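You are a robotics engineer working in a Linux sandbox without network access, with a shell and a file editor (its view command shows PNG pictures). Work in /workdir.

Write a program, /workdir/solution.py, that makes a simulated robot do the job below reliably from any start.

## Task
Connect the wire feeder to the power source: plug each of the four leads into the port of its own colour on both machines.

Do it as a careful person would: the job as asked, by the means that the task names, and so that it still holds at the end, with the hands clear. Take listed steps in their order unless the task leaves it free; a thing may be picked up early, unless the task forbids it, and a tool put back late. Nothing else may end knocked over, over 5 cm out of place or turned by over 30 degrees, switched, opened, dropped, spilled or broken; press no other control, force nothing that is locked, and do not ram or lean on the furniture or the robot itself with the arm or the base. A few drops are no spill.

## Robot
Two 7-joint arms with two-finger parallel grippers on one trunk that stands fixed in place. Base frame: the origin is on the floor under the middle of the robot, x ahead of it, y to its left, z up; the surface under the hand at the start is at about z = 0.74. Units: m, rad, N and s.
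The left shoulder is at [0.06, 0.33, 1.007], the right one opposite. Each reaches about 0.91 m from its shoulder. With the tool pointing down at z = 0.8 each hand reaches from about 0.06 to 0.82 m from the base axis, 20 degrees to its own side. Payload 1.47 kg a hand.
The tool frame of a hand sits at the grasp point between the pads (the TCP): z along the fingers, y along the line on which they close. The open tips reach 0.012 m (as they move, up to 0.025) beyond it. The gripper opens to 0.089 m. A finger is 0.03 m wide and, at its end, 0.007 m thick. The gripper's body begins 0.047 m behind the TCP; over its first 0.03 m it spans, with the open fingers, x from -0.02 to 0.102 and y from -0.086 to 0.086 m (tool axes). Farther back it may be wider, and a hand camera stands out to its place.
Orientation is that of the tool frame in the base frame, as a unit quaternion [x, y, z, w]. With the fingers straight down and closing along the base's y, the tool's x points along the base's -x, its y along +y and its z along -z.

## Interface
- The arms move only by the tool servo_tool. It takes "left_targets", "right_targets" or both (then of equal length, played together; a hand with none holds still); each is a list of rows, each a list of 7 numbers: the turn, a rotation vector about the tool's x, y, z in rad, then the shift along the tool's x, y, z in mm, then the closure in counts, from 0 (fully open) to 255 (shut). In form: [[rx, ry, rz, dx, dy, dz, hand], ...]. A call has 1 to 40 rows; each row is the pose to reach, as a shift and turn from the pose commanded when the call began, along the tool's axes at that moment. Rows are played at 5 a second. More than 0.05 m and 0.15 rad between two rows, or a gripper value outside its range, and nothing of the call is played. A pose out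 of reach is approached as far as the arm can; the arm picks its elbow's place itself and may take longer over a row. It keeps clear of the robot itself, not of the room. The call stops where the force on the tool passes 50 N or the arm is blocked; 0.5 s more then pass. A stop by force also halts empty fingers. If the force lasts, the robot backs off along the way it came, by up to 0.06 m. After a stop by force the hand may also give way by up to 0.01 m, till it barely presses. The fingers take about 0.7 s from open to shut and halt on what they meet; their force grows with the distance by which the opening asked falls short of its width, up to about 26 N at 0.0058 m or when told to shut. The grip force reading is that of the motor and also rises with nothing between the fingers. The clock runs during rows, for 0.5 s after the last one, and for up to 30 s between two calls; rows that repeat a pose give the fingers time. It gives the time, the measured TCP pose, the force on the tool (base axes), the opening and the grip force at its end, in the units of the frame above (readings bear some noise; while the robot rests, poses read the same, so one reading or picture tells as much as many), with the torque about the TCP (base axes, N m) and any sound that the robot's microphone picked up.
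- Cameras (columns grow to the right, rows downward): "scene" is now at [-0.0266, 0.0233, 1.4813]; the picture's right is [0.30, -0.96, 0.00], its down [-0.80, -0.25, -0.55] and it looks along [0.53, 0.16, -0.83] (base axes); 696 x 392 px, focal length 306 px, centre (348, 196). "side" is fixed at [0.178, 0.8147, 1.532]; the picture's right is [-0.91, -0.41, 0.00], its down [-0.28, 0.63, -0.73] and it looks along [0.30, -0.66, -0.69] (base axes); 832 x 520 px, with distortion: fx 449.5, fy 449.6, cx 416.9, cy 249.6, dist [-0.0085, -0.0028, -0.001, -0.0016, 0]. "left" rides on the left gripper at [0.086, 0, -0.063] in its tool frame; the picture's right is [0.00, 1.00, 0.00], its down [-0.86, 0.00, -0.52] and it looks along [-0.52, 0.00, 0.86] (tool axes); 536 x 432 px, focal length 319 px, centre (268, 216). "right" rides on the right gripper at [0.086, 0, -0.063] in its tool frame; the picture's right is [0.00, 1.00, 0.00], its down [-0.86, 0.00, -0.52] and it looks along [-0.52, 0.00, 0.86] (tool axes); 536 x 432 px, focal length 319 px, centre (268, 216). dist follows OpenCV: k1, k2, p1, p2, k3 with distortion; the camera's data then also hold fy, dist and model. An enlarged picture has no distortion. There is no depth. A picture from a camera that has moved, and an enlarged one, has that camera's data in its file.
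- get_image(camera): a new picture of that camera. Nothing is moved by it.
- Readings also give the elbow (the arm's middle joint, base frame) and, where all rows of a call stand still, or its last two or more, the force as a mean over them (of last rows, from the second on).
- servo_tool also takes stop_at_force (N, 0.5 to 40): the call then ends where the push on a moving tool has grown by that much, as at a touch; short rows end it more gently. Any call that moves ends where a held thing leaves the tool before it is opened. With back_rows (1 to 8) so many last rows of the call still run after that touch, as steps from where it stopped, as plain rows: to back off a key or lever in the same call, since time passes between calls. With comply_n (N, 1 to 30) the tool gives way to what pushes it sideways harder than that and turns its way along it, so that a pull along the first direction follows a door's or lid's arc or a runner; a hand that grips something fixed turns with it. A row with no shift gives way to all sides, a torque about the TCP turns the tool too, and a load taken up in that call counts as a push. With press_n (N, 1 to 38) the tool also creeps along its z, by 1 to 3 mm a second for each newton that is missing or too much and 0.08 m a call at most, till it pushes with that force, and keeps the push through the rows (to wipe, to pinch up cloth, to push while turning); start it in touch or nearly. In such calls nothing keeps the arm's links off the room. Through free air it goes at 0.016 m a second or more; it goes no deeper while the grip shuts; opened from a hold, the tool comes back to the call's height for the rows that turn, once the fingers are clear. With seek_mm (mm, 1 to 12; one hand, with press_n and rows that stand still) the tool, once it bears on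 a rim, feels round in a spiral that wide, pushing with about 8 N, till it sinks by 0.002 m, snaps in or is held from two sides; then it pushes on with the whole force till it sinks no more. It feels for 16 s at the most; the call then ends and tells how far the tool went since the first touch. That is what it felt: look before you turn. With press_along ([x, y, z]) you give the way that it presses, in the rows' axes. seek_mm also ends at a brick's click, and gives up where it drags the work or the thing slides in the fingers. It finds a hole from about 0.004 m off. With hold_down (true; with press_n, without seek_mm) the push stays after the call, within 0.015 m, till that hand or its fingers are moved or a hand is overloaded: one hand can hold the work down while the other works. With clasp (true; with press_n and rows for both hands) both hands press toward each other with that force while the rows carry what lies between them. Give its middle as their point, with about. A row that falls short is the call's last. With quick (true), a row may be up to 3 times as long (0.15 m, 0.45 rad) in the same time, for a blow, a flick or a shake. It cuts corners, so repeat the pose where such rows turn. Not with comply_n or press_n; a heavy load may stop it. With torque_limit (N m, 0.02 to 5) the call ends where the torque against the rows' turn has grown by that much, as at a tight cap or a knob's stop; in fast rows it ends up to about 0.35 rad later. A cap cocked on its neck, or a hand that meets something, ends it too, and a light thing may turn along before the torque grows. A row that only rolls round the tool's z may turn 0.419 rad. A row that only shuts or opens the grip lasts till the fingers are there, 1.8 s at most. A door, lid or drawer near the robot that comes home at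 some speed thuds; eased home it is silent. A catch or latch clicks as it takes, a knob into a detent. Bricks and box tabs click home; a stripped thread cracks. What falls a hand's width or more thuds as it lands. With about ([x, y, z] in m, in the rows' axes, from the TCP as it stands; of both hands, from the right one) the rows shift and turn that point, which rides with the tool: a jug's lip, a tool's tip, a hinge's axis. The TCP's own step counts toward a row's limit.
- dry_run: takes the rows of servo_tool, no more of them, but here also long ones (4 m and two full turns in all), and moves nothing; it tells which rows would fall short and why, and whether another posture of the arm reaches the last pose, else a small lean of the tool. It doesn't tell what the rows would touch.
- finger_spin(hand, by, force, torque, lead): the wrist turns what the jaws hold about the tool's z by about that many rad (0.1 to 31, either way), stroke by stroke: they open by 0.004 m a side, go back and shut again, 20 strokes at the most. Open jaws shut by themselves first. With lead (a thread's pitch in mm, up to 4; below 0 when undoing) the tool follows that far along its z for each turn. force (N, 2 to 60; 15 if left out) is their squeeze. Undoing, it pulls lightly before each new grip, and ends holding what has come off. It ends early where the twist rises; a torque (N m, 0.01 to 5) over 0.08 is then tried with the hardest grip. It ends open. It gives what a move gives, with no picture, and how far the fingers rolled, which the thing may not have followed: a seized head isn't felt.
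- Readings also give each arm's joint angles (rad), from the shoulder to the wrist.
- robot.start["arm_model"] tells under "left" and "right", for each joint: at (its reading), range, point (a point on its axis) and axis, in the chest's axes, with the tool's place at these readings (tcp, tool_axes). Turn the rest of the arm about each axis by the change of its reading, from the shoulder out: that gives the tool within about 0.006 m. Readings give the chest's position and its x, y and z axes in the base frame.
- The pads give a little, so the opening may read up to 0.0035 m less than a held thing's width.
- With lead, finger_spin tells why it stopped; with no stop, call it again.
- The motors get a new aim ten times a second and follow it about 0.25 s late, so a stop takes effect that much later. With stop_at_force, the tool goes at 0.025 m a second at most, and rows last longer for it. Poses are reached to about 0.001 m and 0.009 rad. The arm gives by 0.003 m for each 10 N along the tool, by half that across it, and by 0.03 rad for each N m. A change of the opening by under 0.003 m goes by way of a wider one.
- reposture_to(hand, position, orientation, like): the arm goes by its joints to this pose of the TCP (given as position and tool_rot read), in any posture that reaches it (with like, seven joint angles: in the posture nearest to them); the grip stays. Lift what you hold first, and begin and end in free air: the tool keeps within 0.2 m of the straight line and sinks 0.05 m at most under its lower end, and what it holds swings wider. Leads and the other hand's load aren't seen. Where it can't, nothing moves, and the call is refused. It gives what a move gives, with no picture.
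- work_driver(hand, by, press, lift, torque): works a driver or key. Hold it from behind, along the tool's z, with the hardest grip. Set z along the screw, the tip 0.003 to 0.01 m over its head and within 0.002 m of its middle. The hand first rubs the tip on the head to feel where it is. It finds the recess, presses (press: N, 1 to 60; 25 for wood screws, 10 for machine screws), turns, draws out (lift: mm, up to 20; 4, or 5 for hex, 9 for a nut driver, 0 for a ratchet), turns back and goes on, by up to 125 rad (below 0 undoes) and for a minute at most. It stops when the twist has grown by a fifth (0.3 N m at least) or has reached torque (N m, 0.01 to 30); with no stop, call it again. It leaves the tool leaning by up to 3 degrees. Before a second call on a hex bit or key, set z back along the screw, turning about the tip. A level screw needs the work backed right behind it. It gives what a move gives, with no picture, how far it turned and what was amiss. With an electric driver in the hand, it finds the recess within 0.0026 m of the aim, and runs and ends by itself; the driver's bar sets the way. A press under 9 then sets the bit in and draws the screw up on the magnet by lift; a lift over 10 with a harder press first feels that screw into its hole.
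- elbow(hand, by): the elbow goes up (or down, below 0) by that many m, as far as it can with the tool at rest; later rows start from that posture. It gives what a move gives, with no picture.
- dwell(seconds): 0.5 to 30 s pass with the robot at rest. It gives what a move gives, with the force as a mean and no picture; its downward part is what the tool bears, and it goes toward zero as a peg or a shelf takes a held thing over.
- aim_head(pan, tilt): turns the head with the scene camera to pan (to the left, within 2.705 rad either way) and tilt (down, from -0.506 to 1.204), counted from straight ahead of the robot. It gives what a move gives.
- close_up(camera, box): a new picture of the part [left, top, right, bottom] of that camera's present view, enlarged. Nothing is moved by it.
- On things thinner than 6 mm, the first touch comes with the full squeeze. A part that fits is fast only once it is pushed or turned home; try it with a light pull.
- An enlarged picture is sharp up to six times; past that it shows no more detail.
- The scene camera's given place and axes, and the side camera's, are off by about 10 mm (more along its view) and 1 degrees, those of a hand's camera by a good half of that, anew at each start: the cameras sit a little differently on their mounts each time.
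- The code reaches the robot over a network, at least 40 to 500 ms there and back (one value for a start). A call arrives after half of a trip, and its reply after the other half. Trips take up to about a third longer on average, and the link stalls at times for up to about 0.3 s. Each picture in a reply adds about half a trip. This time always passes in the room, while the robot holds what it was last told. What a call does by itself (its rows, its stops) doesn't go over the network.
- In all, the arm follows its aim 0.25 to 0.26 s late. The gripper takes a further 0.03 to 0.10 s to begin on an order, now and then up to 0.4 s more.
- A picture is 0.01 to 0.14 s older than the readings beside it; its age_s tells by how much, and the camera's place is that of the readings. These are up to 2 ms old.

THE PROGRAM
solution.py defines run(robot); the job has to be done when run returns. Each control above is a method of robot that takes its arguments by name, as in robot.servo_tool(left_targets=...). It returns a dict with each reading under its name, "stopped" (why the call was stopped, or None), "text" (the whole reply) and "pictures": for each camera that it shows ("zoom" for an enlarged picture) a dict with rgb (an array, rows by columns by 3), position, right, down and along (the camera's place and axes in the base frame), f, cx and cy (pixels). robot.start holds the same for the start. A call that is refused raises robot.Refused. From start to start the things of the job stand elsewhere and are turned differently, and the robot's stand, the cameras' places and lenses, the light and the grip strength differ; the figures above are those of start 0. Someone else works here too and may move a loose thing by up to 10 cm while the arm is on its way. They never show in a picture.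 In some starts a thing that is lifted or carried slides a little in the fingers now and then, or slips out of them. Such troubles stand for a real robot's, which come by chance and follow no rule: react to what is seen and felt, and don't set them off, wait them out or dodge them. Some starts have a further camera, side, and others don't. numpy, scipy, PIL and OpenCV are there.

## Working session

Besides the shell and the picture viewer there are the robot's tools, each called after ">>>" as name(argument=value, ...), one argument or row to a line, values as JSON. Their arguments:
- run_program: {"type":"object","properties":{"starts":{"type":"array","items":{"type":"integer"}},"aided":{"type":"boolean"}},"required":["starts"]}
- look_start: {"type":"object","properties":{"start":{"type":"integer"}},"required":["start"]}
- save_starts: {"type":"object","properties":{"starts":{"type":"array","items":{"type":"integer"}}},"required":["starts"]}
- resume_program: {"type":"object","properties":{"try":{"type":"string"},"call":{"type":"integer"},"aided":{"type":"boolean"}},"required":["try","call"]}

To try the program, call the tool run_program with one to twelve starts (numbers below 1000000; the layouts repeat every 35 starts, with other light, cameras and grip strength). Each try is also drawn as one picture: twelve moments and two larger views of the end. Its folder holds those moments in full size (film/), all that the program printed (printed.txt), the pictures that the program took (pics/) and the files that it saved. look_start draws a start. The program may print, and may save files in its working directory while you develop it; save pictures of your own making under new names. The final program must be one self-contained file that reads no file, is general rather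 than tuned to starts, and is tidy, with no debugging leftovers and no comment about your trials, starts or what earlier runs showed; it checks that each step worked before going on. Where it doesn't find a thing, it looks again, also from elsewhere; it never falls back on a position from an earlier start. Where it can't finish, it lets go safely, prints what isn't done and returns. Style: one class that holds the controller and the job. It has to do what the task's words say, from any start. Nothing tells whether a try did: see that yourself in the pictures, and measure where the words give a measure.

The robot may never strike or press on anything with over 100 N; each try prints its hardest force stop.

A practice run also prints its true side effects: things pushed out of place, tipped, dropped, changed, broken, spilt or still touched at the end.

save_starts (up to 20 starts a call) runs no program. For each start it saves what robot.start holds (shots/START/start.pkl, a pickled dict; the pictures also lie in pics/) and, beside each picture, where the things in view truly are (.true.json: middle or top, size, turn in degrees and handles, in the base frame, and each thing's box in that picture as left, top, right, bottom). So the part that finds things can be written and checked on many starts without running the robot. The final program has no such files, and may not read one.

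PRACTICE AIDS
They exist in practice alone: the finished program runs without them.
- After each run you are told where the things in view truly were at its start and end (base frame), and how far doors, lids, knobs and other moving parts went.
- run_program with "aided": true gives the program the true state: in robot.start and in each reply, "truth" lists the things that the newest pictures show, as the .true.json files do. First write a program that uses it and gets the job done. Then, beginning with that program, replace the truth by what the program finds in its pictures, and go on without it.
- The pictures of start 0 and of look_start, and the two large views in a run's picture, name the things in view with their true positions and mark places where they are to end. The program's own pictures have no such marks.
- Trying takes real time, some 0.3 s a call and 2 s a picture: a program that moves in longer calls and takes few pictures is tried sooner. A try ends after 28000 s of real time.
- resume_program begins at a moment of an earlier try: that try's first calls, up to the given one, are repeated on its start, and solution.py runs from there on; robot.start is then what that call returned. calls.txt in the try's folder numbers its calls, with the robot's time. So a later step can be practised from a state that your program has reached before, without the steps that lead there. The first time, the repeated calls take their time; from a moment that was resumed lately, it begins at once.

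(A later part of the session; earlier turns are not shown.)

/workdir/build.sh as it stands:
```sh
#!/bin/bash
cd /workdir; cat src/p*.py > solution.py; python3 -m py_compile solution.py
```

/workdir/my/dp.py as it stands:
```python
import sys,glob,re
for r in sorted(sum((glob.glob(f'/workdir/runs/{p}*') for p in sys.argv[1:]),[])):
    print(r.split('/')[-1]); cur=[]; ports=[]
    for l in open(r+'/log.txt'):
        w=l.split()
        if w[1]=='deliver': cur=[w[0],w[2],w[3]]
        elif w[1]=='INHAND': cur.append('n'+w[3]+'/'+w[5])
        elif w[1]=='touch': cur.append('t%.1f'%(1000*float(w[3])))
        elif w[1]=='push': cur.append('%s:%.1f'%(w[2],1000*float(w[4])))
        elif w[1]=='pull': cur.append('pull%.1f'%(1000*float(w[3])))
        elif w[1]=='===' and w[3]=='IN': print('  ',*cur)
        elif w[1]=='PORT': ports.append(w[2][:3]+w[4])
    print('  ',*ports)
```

```bash
cd /workdir && sed -n 960,1416p solution.py
```

```text
    def plug_plans(self, plug, machine, margin=0.012):
        """Grasps from which a plug can go straight to its port, each with the poses that follow."""
        for lean in LEANS:
            grasp = self.plug_grasp(plug, lean)
            if self.path_clearance([grasp.hover, grasp.pose], grasp.opening) > margin:
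                path = self.carry_path(grasp.pose, machine, grasp.held)
                if path is not None:
                    yield grasp, [grasp.pose, *path, self.port_pose(machine, grasp.held, -PIN_LENGTH)]

    def shift_grasps(self, plug):
        """Steep grasps of a plug, of its nose or of its cable that keep clear of the machines, the best first."""
        leans, barrel = (0.0, 0.3, -0.3, 0.6, -0.6), Record(length=0.0, place=plug.place, yaw=plug.yaw)
        kinds = list(itertools.product(self.follow_cable(plug, 0.35), leans, [0.0]))
        if plug.score:
            kinds += [*itertools.product([barrel], leans, [0.0]), (barrel, 0.0, 0.011), (barrel, 0.0, 0.02)]
        grasps = []
        for (spot, lean, ahead), turn in itertools.product(kinds, (0.0, np.pi)):
            radius, yaw = (CABLE_RADIUS if spot.length else BARREL_RADIUS)[plug.colour], wrap(spot.yaw + turn)
            if abs(yaw) < 2.2:
                grasp = self.grasp(plug.chart, spot.place, radius, yaw, lean, ahead * np.cos(turn))
                grasp.length, grasp.toward_plug = spot.length, spot.yaw
                cost = (spot.length + 0.04 * (spot.length > 0) + 2 * max(spot.length - 0.12, 0) + ahead
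                        + 0.005 * grasp.clutter + 0.06 * abs(lean) + 0.01 * abs(yaw))
                grasps.append((cost, (spot.length // 0.025, turn), grasp))
        offered = set()
        for _, stretch, grasp in sorted(grasps, key=lambda each: each[0]):
            if stretch not in offered and self.path_clearance([grasp.hover, grasp.pose], grasp.opening) > 0.008:
                offered.add(stretch)
                yield grasp

    def resting_places(self, plug, machine):
        """Places on bare table from where a plug could go straight to its port, the nearest first.

        A plug that is put down with a bend in its cable is taken to spring back by half of that bend.
        """
        chart = plug.chart
        own = ndimage.maximum_filter(chart.like[plug.colour], int(0.012 / chart.cell)) > 0.5
        others = np.max([layer for colour, layer in chart.like.items() if colour != plug.colour], axis=0) > 0.7
        room = chart.cell * ndimage.distance_transform_edt((chart.bare > 0) | (own & ~others))
        cable = self.follow_cable(plug)
        root = (cable[-1].place if len(cable) > 10 else plug.place - 0.2 * heading(plug.yaw))[:2]
        steps = np.arange(-0.3, 0.301, 0.015)
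        places = self.spread(plug.place, 0.0, steps, steps).reshape(-1, 2)
        travel = np.linalg.norm(places - plug.place[:2], axis=1)
        choices = []
        for yaw in np.arange(-1.75, 1.76, 0.25):
            way = heading(yaw)[:2]
            space = np.min([self.read(chart, room, places + along * way) for along in (-0.02, 0.0, 0.02)], axis=0)
            fits = (space > 0.02) & (travel > (0.03 if plug.score else 0.08)) & (places[:, 0] > 0.28)
            for anchor in self.anchors(plug.colour):
                fits &= np.linalg.norm(places - 0.04 * way - anchor[:2], axis=1) < CABLE_LENGTH - 0.08
            bend = wrap(np.arctan2(*(places - root).T[::-1]) - yaw)
            cost = (travel + 0.07 * np.abs(bend) + 0.025 * wrap(yaw - plug.yaw) ** 2 + 0.02 * abs(yaw)
                    + 4 * np.maximum(0.04 - space, 0) + 0.3 * np.linalg.norm(places - machine.middle[:2], axis=1))
            choices += [(cost[k], np.append(places[k], plug.place[2]), yaw, bend[k]) for k in np.flatnonzero(fits)]
        offered = []
        for _, place, yaw, bend in sorted(choices, key=lambda choice: choice[0]):
            sprung = Record(colour=plug.colour, chart=chart, place=place, yaw=yaw + bend / 2)
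            if (self.machine_distance(place) > 0.08 and all(np.linalg.norm(place - old) > 0.04 for old in offered)
                    and any(self.plug_plans(sprung, machine, 0.04))):
                offered.append(place)
                yield Record(place=place, yaw=yaw)

    def shift_goals(self, plug, grasp, rests):
        """Where to take a grasp: along its cable to draw a covered plug out, or so that the plug comes to rest."""
        place, axes = grasp.pose
        if grasp.length > 0.1 and (not plug.score or self.plug_grasp(plug, LEANS[0]).clutter > 50):
            for pull, veer in itertools.product((1.1, 0.7, 0.4), (0.0, 0.5, -0.5, 1.0, -1.0)):
                goal = place - pull * min(grasp.length, 0.16) * heading(grasp.toward_plug + veer)
                if goal[0] > 0.28 and all(np.linalg.norm(goal - anchor) < CABLE_LENGTH - grasp.length - 0.05
                                          for anchor in self.anchors(plug.colour)):
                    yield goal, Rotation.from_euler("z", veer / 2).as_matrix() @ axes
        for rest in rests:
            swing = Rotation.from_euler("z", wrap(rest.yaw - plug.yaw)).as_matrix()
            yield rest.place + swing @ (place - plug.place), swing @ axes

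    # ------------------------------------------------------------------ handling

    def holding(self, hand, radius):
        return max(2 * radius - 0.0045, 0.0015) < self.readings[hand + "_grip_width"] < 2 * radius + 0.003

    def come_over(self, hand, grasp):
        """Bring a hand over a grasp, and chart what lies under it; None if it didn't get there."""
        self.opening[hand] = grasp.opening
        near = self.apart(self.aim[hand], grasp.hover)[0] < 0.13
        if not self.move(hand, *([grasp.hover] if near else self.approach_path(hand, grasp.hover)), rest=3):
            return None
        views = [self.look(hand)]
        return self.chart(views, grasp.pose[0], np.array([0.15, 0.15]), 0.0006)

    def close_on(self, hand, grasp):
        """Lower the open fingers round a thing and shut them. Where they don't hold it then, they leave it again."""
        place, axes = grasp.pose
        up = upward(axes)
        if self.move(hand, (place + 0.03 * up, axes), (place + 0.016 * up, axes), step=0.005, rest=0, stop_at_force=8):
            if self.move(hand, grasp.pose, step=0.002, stop_at_force=5):
                self.settle(hand, grasp.pose)
            else:
                self.move(hand, self.shifted(hand, 0.001 * up))
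        if self.pose(hand)[0][2] - place[2] < 0.012:
            self.set_opening(hand, 0.0)
            if self.holding(hand, grasp.radius):
                return True
        self.failed_grasps.append(grasp)
        self.let_go(hand)
        return False

    def let_go(self, hand, away=0.0):
        """Open the fingers just clear of what they hold, and take the hand up and away."""
        if not self.opening[hand]:
            self.set_opening(hand, max(self.readings[hand + "_grip_width"], 0.012) + 2.5 * PLAY)
        self.move(hand, self.shifted(hand, 0.045 * upward(self.aim[hand][1]) + away), step=0.012, rest=0)

    def carry(self, hand, *path):
        """Take a lead along a path; where it is caught, go back the same way. Tells whether it came to the end."""
        start = self.aim[hand]
        if self.move(hand, *path, step=0.02, turn=0.1, rest=3, stop_at_force=SNAG):
            return True
        if self.readings[hand + "_grip_width"] > 0.002:
            come = self.apart(start, self.aim[hand])[0]
            passed = itertools.takewhile(lambda pose: self.apart(start, pose)[0] < come, path)
            self.move(hand, *list(passed)[::-1], (start[0] + 0.01 * UP, start[1]), step=0.02, turn=0.1)
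        return False

    def put_down(self, hand):
        """Empty a hand where it is: away from the panels, and not before what it holds is down."""
        nearest = min(self.machines, key=lambda machine: np.linalg.norm(machine.middle - self.aim[hand][0]))
        back = max(0.04 - self.path_clearance([self.aim[hand]], 0.018), 0.0)
        self.move(hand, self.shifted(hand, -back * heading(nearest.yaw)), step=0.008, rest=0)
        if not self.opening[hand] and self.readings[hand + "_grip_width"] > 0.002:
            place, axes = self.aim[hand]
            height = (place[2] + self.hand_points(0.018) @ axes[2]).min() - self.table
            self.move(hand, self.shifted(hand, (0.002 - height) * UP), step=0.004, stop_at_force=4)
        self.let_go(hand)
        self.opening[hand] = 0.06

    def measure_hold(self, view, held):
        """See how a plug sits in the fingers. Tells whether it is straight, with its nose free and its axis gripped."""
        if not self.holding(view.camera, BARREL_RADIUS[held.colour]):
            return False
        place, axes = view.tool
        tip, way = place + axes @ held.tip, axes @ heading(0.0, held.lean)
        close = self.zoom(view, [tip, tip - (PIN_TIP + FERRULE_END) * way], 0.01)
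        middle, way, clearness = self.fit_outline(close, held.colour, tip - PIN_TIP * way, way, (
            np.arange(-10, 8.1, 0.5), np.arange(-2.1, 2.2, 0.7), np.arange(-6, 8.1, 2), np.arange(-36, 37, 6)))
        tip, way = (middle + PIN_TIP * way - place) @ axes * (1, 0.6, 1), way @ axes
        lean = np.arctan2(way[2], way[0])
        if clearness > 0.45:
            held.tip, held.lean = tip, np.clip(lean, *PORT_LEANS)
        nose = (tip - HEEL * (-1, 0, 1)) @ heading(0.0, held.lean) - PIN_LENGTH
        bite = (tip - HEEL) @ heading(0.0, lean - np.pi / 2)
        return clearness > 0.45 and abs(lean - held.lean) < 0.12 and nose > 0.0 and bite > 0.0005

    def pick_plug(self, hand, plug, grasp, patience):
        """Look at a plug from close by, following it if it has moved, and take it. Gives the grasp, or None."""
        for _ in range(3):
            chart = self.come_over(hand, grasp)
            shown = self.find_plugs(chart, plug.colour) if chart else []
            if not shown:
                self.misses.append(plug)
                return None
            plug = min(shown, key=lambda each: np.linalg.norm(each.place - plug.place))
            planned, grasp = grasp, self.plug_grasp(plug, grasp.lean)
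            distance, angle = self.apart(planned.pose, grasp.pose)
            if angle > 1.0 or self.path_clearance([self.aim[hand], grasp.hover, grasp.pose], grasp.opening) < 0.006:
                return None
            if distance < 0.015 and angle < 0.25:
                if grasp.clutter > patience or not self.close_on(hand, grasp):
                    return None
                if self.measure_hold(self.look(hand), grasp.held):
                    return grasp
                self.failed_grasps.append(grasp)
                self.let_go(hand)
                return None
            if not self.reaches(hand, grasp.hover, grasp.pose):
                return None
        return None

    def depth(self, hand, machine, held):
        """How far the tip of the held plug's pin is behind the panel."""
        place, axes = self.pose(hand)
        return (place + axes @ held.tip - machine.middle) @ heading(machine.yaw)

    def press(self, hand, way, force, **options):
        """Push with a force for a moment."""
        pose = self.aim[hand]
        self.move(hand, pose, press_along=(way @ pose[1]).tolist(), press_n=force, rest=6, **options)

    def push_home(self, hand, machine, held):
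        """Ease the pin into its hole, push harder and harder till it snaps in, and try it with a light pull.

        A last push takes up the play of the latch. Tells whether the plug is fast.
        """
        inward, earlier, radius = heading(machine.yaw), len(self.sounds), BARREL_RADIUS[held.colour]

        def latched():
            return self.sounds[earlier:][-1:] == ["snap"]

        stroke = PIN_LENGTH + 0.003 - self.depth(hand, machine, held)
        self.move(hand, self.shifted(hand, stroke * inward), step=0.0012, stop_at_force=3)
        for force in PUSHES:
            if latched() or not self.holding(hand, radius) or self.depth(hand, machine, held) > PIN_LENGTH + 0.004:
                break
            self.press(hand, inward, force, comply_n=1)
            if force == PUSHES[0] and self.depth(hand, machine, held) < ENTERED:
                self.press(hand, inward, force, seek_mm=5)
        if self.holding(hand, radius) and self.depth(hand, machine, held) < PIN_LENGTH + 0.006:
            self.press(hand, inward, LIGHT, comply_n=1)
        if latched() and self.holding(hand, radius):
            seated = self.depth(hand, machine, held)
            self.press(hand, -inward, LIGHT, comply_n=1)
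            if not latched() or seated - self.depth(hand, machine, held) > 0.005:
                return False
            for force in (PUSHES[1], LIGHT):
                self.press(hand, inward, force, comply_n=1)
        return latched()

    def insert(self, hand, machine, held):
        """From before the port, check port and plug and push the plug home. Tells whether it is fast."""
        for _ in range(3):
            view = self.look(hand)
            if not self.measure_hold(view, held) or not self.port_is_there(view, machine, held.colour):
                return False
            path = [self.port_pose(machine, held, gap) for gap in (0.014, 0.004, -PIN_LENGTH)]
            if not self.reaches(hand, *path):
                return False
            if self.move(hand, *path[:2], step=0.008, turn=0.05, stop_at_force=8):
                self.settle(hand, path[1])
                if self.push_home(hand, machine, held):
                    return True
            if not self.back_out(hand, machine, held):
                return False
        return False

    def back_out(self, hand, machine, held):
        """Draw a plug that isn't fast straight out, to where it is checked. Tells whether it is still in the hand."""
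        if self.move(hand, self.shifted(hand, -(self.depth(hand, machine, held) + 0.025) * heading(machine.yaw)),
                     step=0.004, rest=3):
            self.aim[hand] = self.pose(hand)
            self.move(hand, self.port_pose(machine, held, STAGE_GAP, 0.025), step=0.012, rest=3)
        return self.holding(hand, BARREL_RADIUS[held.colour])

    def port_is_there(self, view, machine, colour):
        """Whether a view shows a port's disc where it was measured; where not, the machines are measured anew."""
        shown = self.spot_port(view, machine, colour, 0.012)
        self.measured = shown is not None and np.linalg.norm(shown - self.port(machine, colour)) < 0.005
        return self.measured

    def leave_plug(self, hand, machine, colour):
        machine.plugged.add(colour)
        self.let_go(hand, -0.025 * heading(machine.yaw))

    def deliver(self, hand, plug, machine, grasp):
        """Take a plug from the table to its port, or back to the table if it doesn't go in."""
        grasp = self.pick_plug(hand, plug, grasp, 25 + 40 * machine.setbacks[plug.colour])
        if grasp is None:
            return
        path = self.carry_path(self.aim[hand], machine, grasp.held)
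        if path is not None and self.carry(hand, *path):
            if self.insert(hand, machine, grasp.held):
                self.leave_plug(hand, machine, plug.colour)
                return
            if self.holding(hand, grasp.radius):
                self.carry(hand, *path[::-1])
            else:
                self.ports_in_doubt = True
        self.put_down(hand)

    def plug_in(self, plug, machine):
        """Plug in a loose plug if a hand can take it as it lies. Tells whether that was tried."""
        patience = 25 * machine.setbacks[plug.colour]
        plans = [plan for plan in self.plug_plans(plug, machine) if plug.score and plan[0].clutter <= patience]
        for hand in self.hands_for([plug.place, self.port(machine, plug.colour)]) if plans else ():
            for grasp, path in plans:
                if self.reaches(hand, *self.approach_path(hand, grasp.hover), *path):
                    self.deliver(hand, plug, machine, grasp)
                    machine.deliveries[plug.colour] += 1
                    return True
        return False

    def shift(self, hand, plug, grasp, goal):
        """Centre a grasp on its lead from close by, if that still lies there, and carry the lead to a goal."""
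        across = np.arange(-0.02, 0.0201, 0.001)
        for _ in range(3):
            chart = self.come_over(hand, grasp)
            if chart is None:
                return
            points = self.spread(grasp.spot, grasp.yaw, np.linspace(-0.008, 0.008, 5), across)
            profile = self.read(chart, chart.like[plug.colour], points).mean(0)
            profile = ndimage.gaussian_filter1d(profile, 500 * grasp.radius)
            best = np.argmax(profile - 5 * np.abs(across))
            spot = grasp.spot + 0.85 * across[best] * heading(grasp.yaw + np.pi / 2)
            grasp = self.grasp(chart, spot, grasp.radius, grasp.yaw, grasp.lean, grasp.ahead)
            if profile[best] < 0.4 or self.path_clearance([grasp.hover, grasp.pose], grasp.opening) < 0.004:
                self.misses.append(plug)
                return
            if abs(across[best]) < 0.006:
                if self.close_on(hand, grasp):
                    lift = (0.04 if plug.score else 0.08) * UP
                    self.carry(hand, self.shifted(hand, lift), (goal[0] + lift, goal[1]))
                    self.put_down(hand)
                return

    def lay_out(self, plug, machine):
        """Move a plug that lies badly to a better place, by itself or by its cable. Tells whether that was tried."""
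        rests = list(itertools.islice(self.resting_places(plug, machine), 4))
        grasps = list(itertools.islice(self.shift_grasps(plug), 12))
        turn = machine.setbacks[plug.colour] // 3
        rests, grasps = (each[turn % max(len(each), 1):] + each[:turn % max(len(each), 1)] for each in (rests, grasps))
        for grasp in grasps:
            lifted = (grasp.pose[0] + 0.04 * UP, grasp.pose[1])
            paths = [[grasp.pose, lifted, (goal[0] + 0.05 * UP, goal[1]), goal]
                     for goal in self.shift_goals(plug, grasp, rests) if self.table_margin(goal[0]) > 0.03]
            paths = [path for path in paths if self.path_clearance(path, grasp.opening) > 0.006][:5]
            for hand in self.hands_for([grasp.spot, paths[0][-1][0]]) if paths else ():
                for path in paths:
                    if self.reaches(hand, *self.approach_path(hand, grasp.hover), *path):
                        self.shift(hand, plug, grasp, path[-1])
                        machine.deliveries[plug.colour] = 0
                        return True
        return False

    # ---------------------------------------------------------------- inspection

    def plug_gap(self, view, machine, colour):
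        """How far the plug in a port stands out from its seat; None if no plug of its colour is in it."""
        inward, port = heading(machine.yaw), self.port(machine, colour)
        close = self.zoom(view, [port, port - (PIN_TIP + FERRULE_END) * inward], 0.012)
        middle, _, clearness = self.fit_outline(close, colour, port - BARREL_HALF * inward, inward, (
            np.arange(-13, 1.1, 0.25), (-0.6, 0.0, 0.6), (0.0,), (0.0,)), with_pin=False)
        ray = unit(middle - self.eye(close)[0])
        gap = np.linalg.lstsq(np.column_stack([inward, ray]), port - middle, rcond=None)[0][0] - BARREL_HALF
        across = unit(np.cross(ray, inward))
        barrel = self.sample(close, middle + np.linspace(-0.012, 0.0, 9)[:, None, None] * inward
                             + np.linspace(-0.005, 0.005, 9)[None, :, None] * across)
        plain = ~self.is_wood(barrel, 1.0) & (np.max([self.tint(barrel, each) for each in COLOURS[:3]], axis=0) < 0.5)
        coloured = np.mean(plain if colour == "black" else self.tint(barrel, colour) > 0.5)
        return gap if clearness > 0.35 and coloured > 0.45 and gap < PIN_LENGTH else None

    def inspect(self, machine):
        """Look down on a machine's ports. Gives the gap of each plug in them, or None if no hand gets there."""
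        target = machine.middle - 0.025 * heading(machine.yaw)
        for hand in self.hands_for([machine.middle]):
            for lean, distance in ((0.75, 0.27), (0.6, 0.3), (0.9, 0.25)):
                pose = self.viewpoint(target, hand_axes(machine.yaw, lean), distance, 0.25 + CAMERA_TILT - lean)
                path = self.approach_path(hand, pose)
                if (self.path_clearance([self.aim[hand], *path], WIDE) > 0.015 and self.reaches(hand, *path)
                        and self.move(hand, *path, rest=3)):
                    view = self.look(hand)
                    gaps = {colour: self.plug_gap(view, machine, colour) for colour in COLOURS}
                    self.withdraw(hand, self.survey_pose(hand))
                    return {colour: gap for colour, gap in gaps.items() if gap is not None}
        return None

    def reseat(self, machine, colour, gap):
        """Take a plug that stands loose in its port, and push it home."""
        lean, radius, port = LEANS[0], BARREL_RADIUS[colour], self.port(machine, colour)
        over_heel = heading(0.0, lean - np.pi / 2)
        held = Record(colour=colour, lean=lean, tip=HEEL + radius * over_heel + heading(0.0, lean) * (
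            PIN_LENGTH + FREE_NOSE - 2 * HEEL[0] * np.cos(lean)))
        grasp = Record(pose=self.port_pose(machine, held, gap - PIN_LENGTH), foot=port, radius=radius)
        hover = self.port_pose(machine, held, gap + 0.01, 0.05)
        for hand in self.hands_for([port]):
            path = [*self.approach_path(hand, self.port_pose(machine, held, 0.06, 0.06)), hover]
            if self.reaches(hand, *path, grasp.pose):
                self.opening[hand] = 2 * (radius + PLAY)
                if self.move(hand, *path) and self.close_on(hand, grasp):
                    if (self.push_home(hand, machine, held)
                            or self.back_out(hand, machine, held) and self.insert(hand, machine, held)):
                        self.leave_plug(hand, machine, colour)
                    else:
                        self.ports_in_doubt = True
                        self.put_down(hand)
                self.withdraw(hand, self.survey_pose(hand))
                return

    # ----------------------------------------------------------------------- job

    def check_ports(self):
        """See which ports hold their plugs, and push home those that stand loose.

        Where a plug seems gone, its machine may have moved: it is measured anew and looked at again.
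        """
        self.ports_in_doubt = False
        self.stand_by()
        for machine in self.machines:
            gaps = self.inspect(machine)
            if gaps is not None and machine.plugged - set(gaps) and self.measure_machines():
                gaps = self.inspect(machine)
            machine.seated = {colour for colour, gap in (gaps or {}).items() if gap < SEATED}
            if gaps is not None:
                machine.plugged = set(gaps)
                for colour in machine.plugged - machine.seated:
                    self.reseat(machine, colour, gaps[colour])

    def advance(self):
        """Look over the table and deal with one plug. Tells whether there was one that a hand could get at.

        A plug is laid out anew where it can't be taken as it lies, or after two deliveries that failed.
        """
        for thorough in (False, True):
            errands = self.errands(self.survey(thorough))
            for plug, machine in errands:
                ways = (self.plug_in, self.lay_out)
                if any(way(plug, machine) for way in (ways if machine.deliveries[plug.colour] < 2 else ways[::-1])):
                    machine.setbacks[plug.colour] += plug.colour not in machine.plugged
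                    return True
        return False

    def unfinished(self):
        """The ports that have not been seen with their plugs seated."""
        return [f"the {colour} port of the {side} machine" for side, machine in zip(HANDS, self.machines)
                for colour in COLOURS if colour not in machine.seated]

    def work(self):
        """Measure, plug in and check, round by round, till all plugs are seen seated or nothing more can be done."""
        idle = 0
        for _ in range(ROUNDS):
            if not self.measured:
                self.measured = self.measure_machines()
                idle += not self.measured
            elif self.ports_in_doubt or all(len(machine.plugged) == len(COLOURS) for machine in self.machines):
                self.check_ports()
                if not self.unfinished():
                    return
            elif not self.advance():
                idle += 1
                self.check_ports()
            if idle > 2:
                return
        if self.measured:
            self.check_ports()

    def run(self):
        """Do the job, end with both hands empty and clear, and tell how it stands."""
        for _ in range(3):
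            try:
                self.work()
                break
            except (self.robot.Refused, ValueError, IndexError, cv2.error) as trouble:
                print("A step could not be carried out:", trouble)
                for hand in HANDS:
                    if not self.opening[hand]:
                        self.put_down(hand)
        for hand in HANDS:
            self.withdraw(hand, self.park_pose(hand))
        if len(self.machines) < 2:
            print("Not done: the two machines were not found, and no lead is plugged in.")
        elif self.unfinished():
            print("Not done: no plug was seen seated in " + ", ".join(self.unfinished()) + ".")
        else:
            print("Done: all four leads are seated in both machines.")


def run(robot):
    LeadPlugger(robot).run()
```

```bash
cd /workdir && ls src && for f in src/p*.py; do echo "== $f"; head -2 $f; tail -c 120 $f | cat -A | tail -2; done; ./build.sh
```

```text
p0_head.py
p1_ctrl.py
p2_cam.py
p3_mach.py
p4_room.py
p5_leads.py
p6_plan.py
p7_act.py
p8_job.py
p9_dev.py
== src/p0_head.py
"""Plug four leads into the ports of their own colour on two machines."""
import functools
        self.measured = False$
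$
== src/p1_ctrl.py
    # ---------------------------------------------------------------- controller

        self.move(hand, pose, rest=2)$
$
== src/p2_cam.py
    # ------------------------------------------------------------------- cameras

        return np.clip(0.5 + excess / 0.4, 0, 1)$
$
== src/p3_mach.py
    # ------------------------------------------------------------------ machines

        return places.max() < 0.0015$
$
== src/p4_room.py
    # ----------------------------------------------------------------- clearance

        return self.machine_distance(np.array([place + outline @ axes.T for place, axes in poses])).min()$
$
== src/p5_leads.py
    # --------------------------------------------------------------------- leads

EV$
        return middle + pose[:3] @ frame / 1000, np.cos(pitch) * way + np.sin(pitch) * frame[2], -misfit(pose, fine)$
== src/p6_plan.py
    # ------------------------------------------------------------------ planning

r("z", wrap(rest.yaw - plug.yaw)).as_matrix()$
            yield rest.place + swing @ (place - plug.place), swing @ axes$
== src/p7_act.py

    # ------------------------------------------------------------------ handling
                self.withdraw(hand, self.survey_pose(hand))$
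                return$
== src/p8_job.py

    # ----------------------------------------------------------------------- job
            print("Done: all four leads are seated in both machines.")$
        self.finish()  # DEV$
== src/p9_dev.py
    # DEVBEGIN
    count = 0
def run(robot):$
    LeadPlugger(robot).run()$
```

>>> run_program(
  starts=[33357,963878,534100,890016],
)

```text
start 33357: the program ran to its end; ended at 740 s after 406 calls; force stops 0; side effects: none; picture: runs/029_start33357/film.png
truly, at the start (base frame, m): blue water hose middle [0.44, -0.055, 0.744]; blue plug middle [0.412, 0.246, 0.747], turned 5.0 degrees; blue plug middle [0.469, -0.356, 0.747], turned -175.0 degrees; yellow gas hose middle [0.535, 0.108, 0.745]; yellow plug middle [0.566, 0.407, 0.747], turned -10.0 degrees; yellow plug middle [0.567, -0.191, 0.748], turned -163.0 degrees; black power cable middle [0.55, -0.027, 0.744]; black plug middle [0.574, 0.275, 0.749], turned -1.0 degrees; black plug middle [0.507, -0.326, 0.749], turned 172.0 degrees; red return hose middle [0.608, 0.083, 0.744]; red plug middle [0.609, 0.386, 0.747], turned 4.0 degrees; red plug middle [0.599, -0.219, 0.747], turned 179.0 degrees
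truly, at the end (base frame, m): blue water hose middle [0.511, 0.025, 0.771]; blue plug middle [0.654, 0.208, 0.79], turned -80.0 degrees; blue plug middle [0.629, -0.173, 0.79], turned -94.0 degrees; yellow gas hose middle [0.507, 0.043, 0.765]; yellow plug middle [0.676, 0.082, 0.79], turned -81.0 degrees; yellow plug middle [0.637, -0.045, 0.79], turned -93.0 degrees; black power cable middle [0.511, 0.081, 0.762]; black plug middle [0.643, 0.271, 0.79], turned -80.0 degrees; black plug middle [0.633, -0.109, 0.79], turned -94.0 degrees; red return hose middle [0.514, -0.041, 0.77]; red plug middle [0.665, 0.145, 0.789], turned 100.0 degrees; red plug middle [0.624, -0.236, 0.79], turned 86.0 degrees
truly, parts that move: white sample box lid flap turns from 90 (shut) to 0 (open) degrees: 0 at the start, 0 to 0 on the way, 0 at the end
Done: all four leads are seated in both machines.
setbacks [{}, {'red': 3, 'yellow': 1, 'black': 2}]

start 963878: the program ran to its end; ended at 652 s after 410 calls; force stops 0; side effects: none; picture: runs/029_start963878/film.png
truly, at the start (base frame, m): blue water hose middle [0.266, 0.005, 0.744]; blue plug middle [0.298, 0.305, 0.747], turned -6.0 degrees; blue plug middle [0.233, -0.295, 0.747], turned 174.0 degrees; yellow gas hose middle [0.397, 0.139, 0.745]; yellow plug middle [0.4, 0.44, 0.747], turned -5.0 degrees; yellow plug middle [0.456, -0.154, 0.748], turned -153.0 degrees; black power cable middle [0.394, 0.023, 0.746]; black plug middle [0.405, 0.325, 0.749], turned -1.0 degrees; black plug middle [0.365, -0.277, 0.749], turned 173.0 degrees; red return hose middle [0.475, 0.097, 0.744]; red plug middle [0.452, 0.398, 0.747], turned 4.0 degrees; red plug middle [0.493, -0.204, 0.747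], turned -176.0 degrees
truly, at the end (base frame, m): blue water hose middle [0.392, 0.087, 0.769]; blue plug middle [0.533, 0.254, 0.79], turned -72.0 degrees; blue plug middle [0.524, -0.097, 0.79], turned -98.0 degrees; yellow gas hose middle [0.407, 0.092, 0.77]; yellow plug middle [0.572, 0.133, 0.79], turned -73.0 degrees; yellow plug middle [0.541, 0.029, 0.79], turned -97.0 degrees; black power cable middle [0.388, 0.134, 0.763]; black plug middle [0.514, 0.315, 0.79], turned -72.0 degrees; black plug middle [0.533, -0.034, 0.79], turned -98.0 degrees; red return hose middle [0.399, 0.018, 0.768]; red plug middle [0.553, 0.194, 0.79], turned -70.0 degrees; red plug middle [0.515, -0.161, 0.79], turned -101.0 degrees; white sample box lid flap middle [0.417, -0.6, 0.741], turned to 0.0 degrees (shut 90.0, open 0.0)
truly, parts that move: white sample box lid flap turns from 90 (shut) to 0 (open) degrees: 0 at the start, 0 to 0 on the way, 0 at the end
Done: all four leads are seated in both machines.
setbacks [{}, {'red': 1, 'yellow': 3}]

start 534100: the program ran to its end; ended at 555 s after 333 calls; force stops 0; side effects: none; picture: runs/029_start534100/film.png
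truly, at the start (base frame, m): blue water hose middle [0.282, 0.185, 0.744]; blue plug middle [0.242, 0.484, 0.747], turned 8.0 degrees; blue plug middle [0.323, -0.114, 0.747], turned -172.0 degrees; yellow gas hose middle [0.446, 0.205, 0.743]; yellow plug middle [0.441, 0.507, 0.747], turned 0.0 degrees; yellow plug middle [0.441, -0.097, 0.747], turned 173.0 degrees; black power cable middle [0.403, 0.117, 0.746]; black plug middle [0.408, 0.42, 0.749], turned -1.0 degrees; black plug middle [0.416, -0.186, 0.749], turned -173.0 degrees; red return hose middle [0.414, 0.013, 0.745]; red plug middle [0.468, 0.308, 0.748], turned -16.0 degrees; red plug middle [0.367, -0.285, 0.747], turned 172.0 degrees; power source middle [0.71, 0.308, 0.855], turned -91.0 degrees; wire feeder middle [0.708, -0.037, 0.835], turned -108.0 degrees
truly, at the end (base frame, m): blue water hose middle [0.434, 0.181, 0.766]; blue plug middle [0.568, 0.344, 0.79], turned -92.0 degrees; blue plug middle [0.562, -0.024, 0.79], turned -108.0 degrees; yellow gas hose middle [0.483, 0.23, 0.77]; yellow plug middle [0.565, 0.216, 0.79], turned -92.0 degrees; yellow plug middle [0.6, 0.098, 0.79], turned -107.0 degrees; black power cable middle [0.443, 0.224, 0.766]; black plug middle [0.569, 0.407, 0.789], turned -90.0 degrees; black plug middle [0.581, 0.036, 0.79], turned -107.0 degrees; red return hose middle [0.441, 0.143, 0.766]; red plug middle [0.566, 0.28, 0.79], turned -92.0 degrees; red plug middle [0.542, -0.085, 0.79], turned -108.0 degrees; white sample box lid flap middle [0.417, -0.549, 0.741], turned to 0.0 degrees (shut 90.0, open 0.0); white sample box left lid wing middle [0.313, -0.647, 0.741], turned to 0.0 degrees (shut 90.0, open 0.0); white sample box lid middle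 [0.417, -0.65, 0.741], turned to 0.0 degrees (shut 90.0, open 0.0)
truly, parts that move: white sample box lid flap turns from 90 (shut) to 0 (open) degrees: 0 at the start, 0 to 0 on the way, 0 at the end; white sample box left lid wing turns from 90 (shut) to 0 (open) degrees: 0 at the start, 0 to 0 on the way, 0 at the end; white sample box lid turns from 90 (shut) to 0 (open) degrees: 0 at the start, 0 to 0 on the way, 0 at the end
Done: all four leads are seated in both machines.
setbacks [{}, {'yellow': 1}]

start 890016: the program ran to its end; ended at 756 s after 479 calls; force stops 0; side effects: none; picture: runs/029_start890016/film.png
truly, at the start (base frame, m): blue water hose middle [0.436, 0.025, 0.745]; blue plug middle [0.406, 0.325, 0.747], turned 5.0 degrees; blue plug middle [0.472, -0.275, 0.747], turned -173.0 degrees; yellow gas hose middle [0.397, -0.007, 0.743]; yellow plug middle [0.457, 0.289, 0.747], turned -9.0 degrees; yellow plug middle [0.333, -0.303, 0.747], turned 168.0 degrees; black power cable middle [0.515, 0.146, 0.744]; black plug middle [0.506, 0.448, 0.749], turned 1.0 degrees; black plug middle [0.52, -0.156, 0.749], turned -179.0 degrees; red return hose middle [0.595, 0.126, 0.744]; red plug middle [0.617, 0.427, 0.747], turned -5.0 degrees; red plug middle [0.568, -0.175, 0.747], turned 175.0 degrees
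truly, at the end (base frame, m): blue water hose middle [0.528, 0.077, 0.765]; blue plug middle [0.668, 0.265, 0.79], turned -80.0 degrees; blue plug middle [0.649, -0.107, 0.79], turned -89.0 degrees; yellow gas hose middle [0.515, 0.089, 0.765]; yellow plug middle [0.689, 0.139, 0.79], turned -81.0 degrees; yellow plug middle [0.647, 0.021, 0.79], turned -89.0 degrees; black power cable middle [0.526, 0.14, 0.761]; black plug middle [0.658, 0.329, 0.79], turned -80.0 degrees; black plug middle [0.648, -0.043, 0.79], turned -89.0 degrees; red return hose middle [0.538, 0.025, 0.766]; red plug middle [0.678, 0.202, 0.79], turned -81.0 degrees; red plug middle [0.65, -0.171, 0.79], turned -89.0 degrees
truly, parts that move: white sample box lid flap turns from 90 (shut) to 0 (open) degrees: 0 at the start, 0 to 0 on the way, 0 at the end; white sample box left lid wing turns from 90 (shut) to 0 (open) degrees: 0 at the start, 0 to 0 on the way, 0 at the end
Done: all four leads are seated in both machines.
setbacks [{'red': 4}, {'red': 1, 'black': 1, 'blue': 1}]
```

```bash
cd /workdir && python3 my/dp.py 029 | cut -c1-200; python3 my/ev.py 029 -q | cut -c1-220
```

```text
029_start33357
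   [104.2] left red n3.8/0.96 n3.9/0.95 t3.9 8:8.6 14:13.0 pull0.1 14:14.1 3:14.2
   [225.5] right red n4.3/0.93 n4.2/0.93 t4.0 8:8.6 14:10.2 18:14.0 pull-0.1 14:14.1 3:14.1
   [280.9] left yellow n3.6/0.97 n3.6/0.96 t4.2 8:8.5 14:13.7 pull0.2 14:14.2 3:14.3
   [380.3] right yellow n4.8/0.97 n4.9/0.96 t4.4 8:8.2 14:10.2 18:14.3 pull0.2 14:14.3 3:14.3
   [434.7] left black n4.0/0.96 n4.3/0.95 t4.4 8:8.7 14:12.3 18:14.4 pull0.1 14:14.4 3:14.3
   [542.2] right black n3.5/0.95 n3.6/0.94 t4.6 8:8.9 14:12.2 18:14.3 pull0.0 14:14.3 3:14.3
   [595.0] left blue n3.7/0.96 n3.5/0.94 t4.3 8:8.6 14:12.6 18:14.6 pull0.1 14:14.5 3:14.5
   [657.2] right blue n4.5/0.96 n4.8/0.95 t4.6 8:8.9 14:10.6 18:14.6 pull0.2 14:14.6 3:14.7
   red-0.1 yel-0.2 blu-0.5 bla-0.5 red0.0 yel-0.4 blu-0.5 bla-0.6
029_start534100
   [54.9] left yellow n4.3/0.97 n3.8/0.89 t1.1 8:7.7 14:12.5 18:14.4 pull-0.1 14:14.6 3:14.6
   [141.8] right yellow n5.4/0.96 n5.2/0.97 t3.8 8:8.4 14:10.3 18:14.3 pull0.1 14:14.5 3:14.4
   [198.3] left red n3.5/1.01 n4.4/1.01 t3.6 8:9.0 14:12.1 18:14.3 pull-0.0 14:14.5 3:14.5
   [251.9] right red n3.1/0.96 n2.9/0.96 t2.2 8:8.7 14:13.7 pull0.1 14:14.4 3:14.5
   [305.5] right black n4.0/0.96 n3.7/0.95 t4.0 8:8.8 14:10.4 18:14.2 pull-0.0 14:14.5 3:14.4
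   [362.7] left black n3.6/0.96 n4.2/0.96 t1.8 8:7.4 14:10.1 18:13.8 pull-0.0 14:14.1 3:14.0
   [416.6] right blue n4.1/0.96 n3.0/0.92 t4.1 8:8.6 14:11.7 18:14.2 pull-0.0 14:14.3 3:14.3
   [469.7] left blue n4.0/0.96 n4.7/0.95 t1.2 8:7.0 14:10.3 18:14.5 pull-0.0 14:14.5 3:14.5
   red-0.6 yel-0.3 blu-0.5 bla-0.6 red-0.5 yel-0.4 blu-0.6 bla-0.7
029_start890016
   [116.1] right red n2.8/0.97 n2.6/0.96 t4.1 8:9.1 14:12.4 18:14.5 pull0.1 14:14.6 3:14.5
   [262.6] left red n4.5/1.00 n3.8/0.88 t2.9 8:8.3 14:9.8 18:11.0 22:14.9 pull-0.3 14:15.5 3:15.4
   [330.3] left black n3.0/0.95 n4.3/0.96 t2.0 8:8.0 14:10.3 18:14.3 pull0.1 14:14.5 3:14.5
   [429.3] right black n2.9/0.96 n2.6/0.95 t1.4 8:6.6 14:10.4 18:14.4 pull0.1 14:14.4 3:14.3
   [506.4] right blue n4.0/0.96 n3.7/0.95 t2.7 8:8.3 14:10.1 18:14.3 pull-0.1 14:14.4 3:14.4
   [557.8] left blue n3.5/0.95 n4.3/0.94 t1.5 8:7.4 14:10.2 18:14.5 pull-0.0 14:14.7 3:14.7
   [615.0] left yellow n4.0/0.97 n5.0/0.97 t2.6 8:8.1 14:10.7 18:14.9 pull-0.0 14:15.2 3:15.3
   [669.4] right yellow n4.3/0.98 n3.8/0.97 t4.3 8:8.5 14:10.3 18:14.2 pull0.1 14:14.5 3:14.6
   red-0.5 yel-0.3 blu-0.4 bla-0.3 red0.0 yel-0.4 blu-0.2 bla-0.5
029_start963878
   [90.5] left red n3.7/0.95 n4.1/0.96 t1.3 8:6.4 14:10.2 18:14.1 pull0.2 14:14.1 3:14.1
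   [141.0] right red n4.0/0.95 n4.0/0.95 t1.3 8:7.5 14:12.2 18:14.1 pull0.1 14:14.1 3:14.1
   [204.1] left yellow n5.2/0.97 n4.7/0.92 t4.1 8:8.0 14:12.6 pull0.0 14:13.8 3:13.8
   [356.5] right yellow n4.3/1.04 n4.8/1.03 t0.7 8:8.1 14:12.2 pull0.2 14:13.8 3:13.8
   [409.5] left black n2.4/0.95 n2.4/0.95 t1.8 8:8.0 14:10.1 18:14.2 pull0.1 14:14.4 3:14.5
   [464.1] right black n3.8/0.94 n4.1/0.95 t0.6 8:6.8 14:9.7 18:13.6 pull0.1 14:13.7 3:13.7
   [518.3] left blue n2.8/0.94 n2.9/0.92 t4.4 8:8.5 14:10.2 18:14.7 pull-0.2 14:14.9 3:14.9
   [574.5] right blue n3.3/0.96 n2.8/0.87 t4.0 8:8.1 14:9.8 18:14.1 pull0.1 14:14.3 3:14.2
   red-0.4 yel-0.2 blu-0.4 bla-1.0 red0.5 yel-0.3 blu-0.5 bla-0.0
029_start33357
   [489.1] k29 deliver right black NO GRIP(k30) => not in
   pushes [14, 18, 14, 18, 18, 18, 18, 18] ports 8 gap -0.6 0.0 clear 0.51 col 0.79 []
029_start534100
   pushes [18, 18, 18, 14, 18, 18, 18, 18] ports 8 gap -0.7 -0.3 clear 0.49 col 0.94 []
029_start890016
   [166.8] k9 deliver left red OUT[183.6] => not in
   [193.2] k12 deliver left red OUT[209.7] => not in
   [477.0] k35 deliver right blue OUT[497.1] => not in
   pushes [18, 22, 18, 18, 18, 18, 18, 18] ports 8 gap -0.5 0.0 clear 0.51 col 0.85 []
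029_start963878
   [266.3] k17 LAY right yellow [0.456,-0.201] -71 spot [0.422,-0.109] by [-0.083,-0.060] L 0.102 ahead 0.0 lean 0.0 clutter 0 SNAG(k18) => not in
   [297.3] k19 LAY right yellow [0.477,-0.186] -48 spot [0.414,-0.114] by [-0.065,-0.055] L 0.102 ahead 0.0 lean 0.0 clutter 2 SNAG(k20) => not in
   pushes [18, 18, 14, 14, 18, 18, 18, 18] ports 8 gap -1.0 0.5 clear 0.5 col 0.91 []
```

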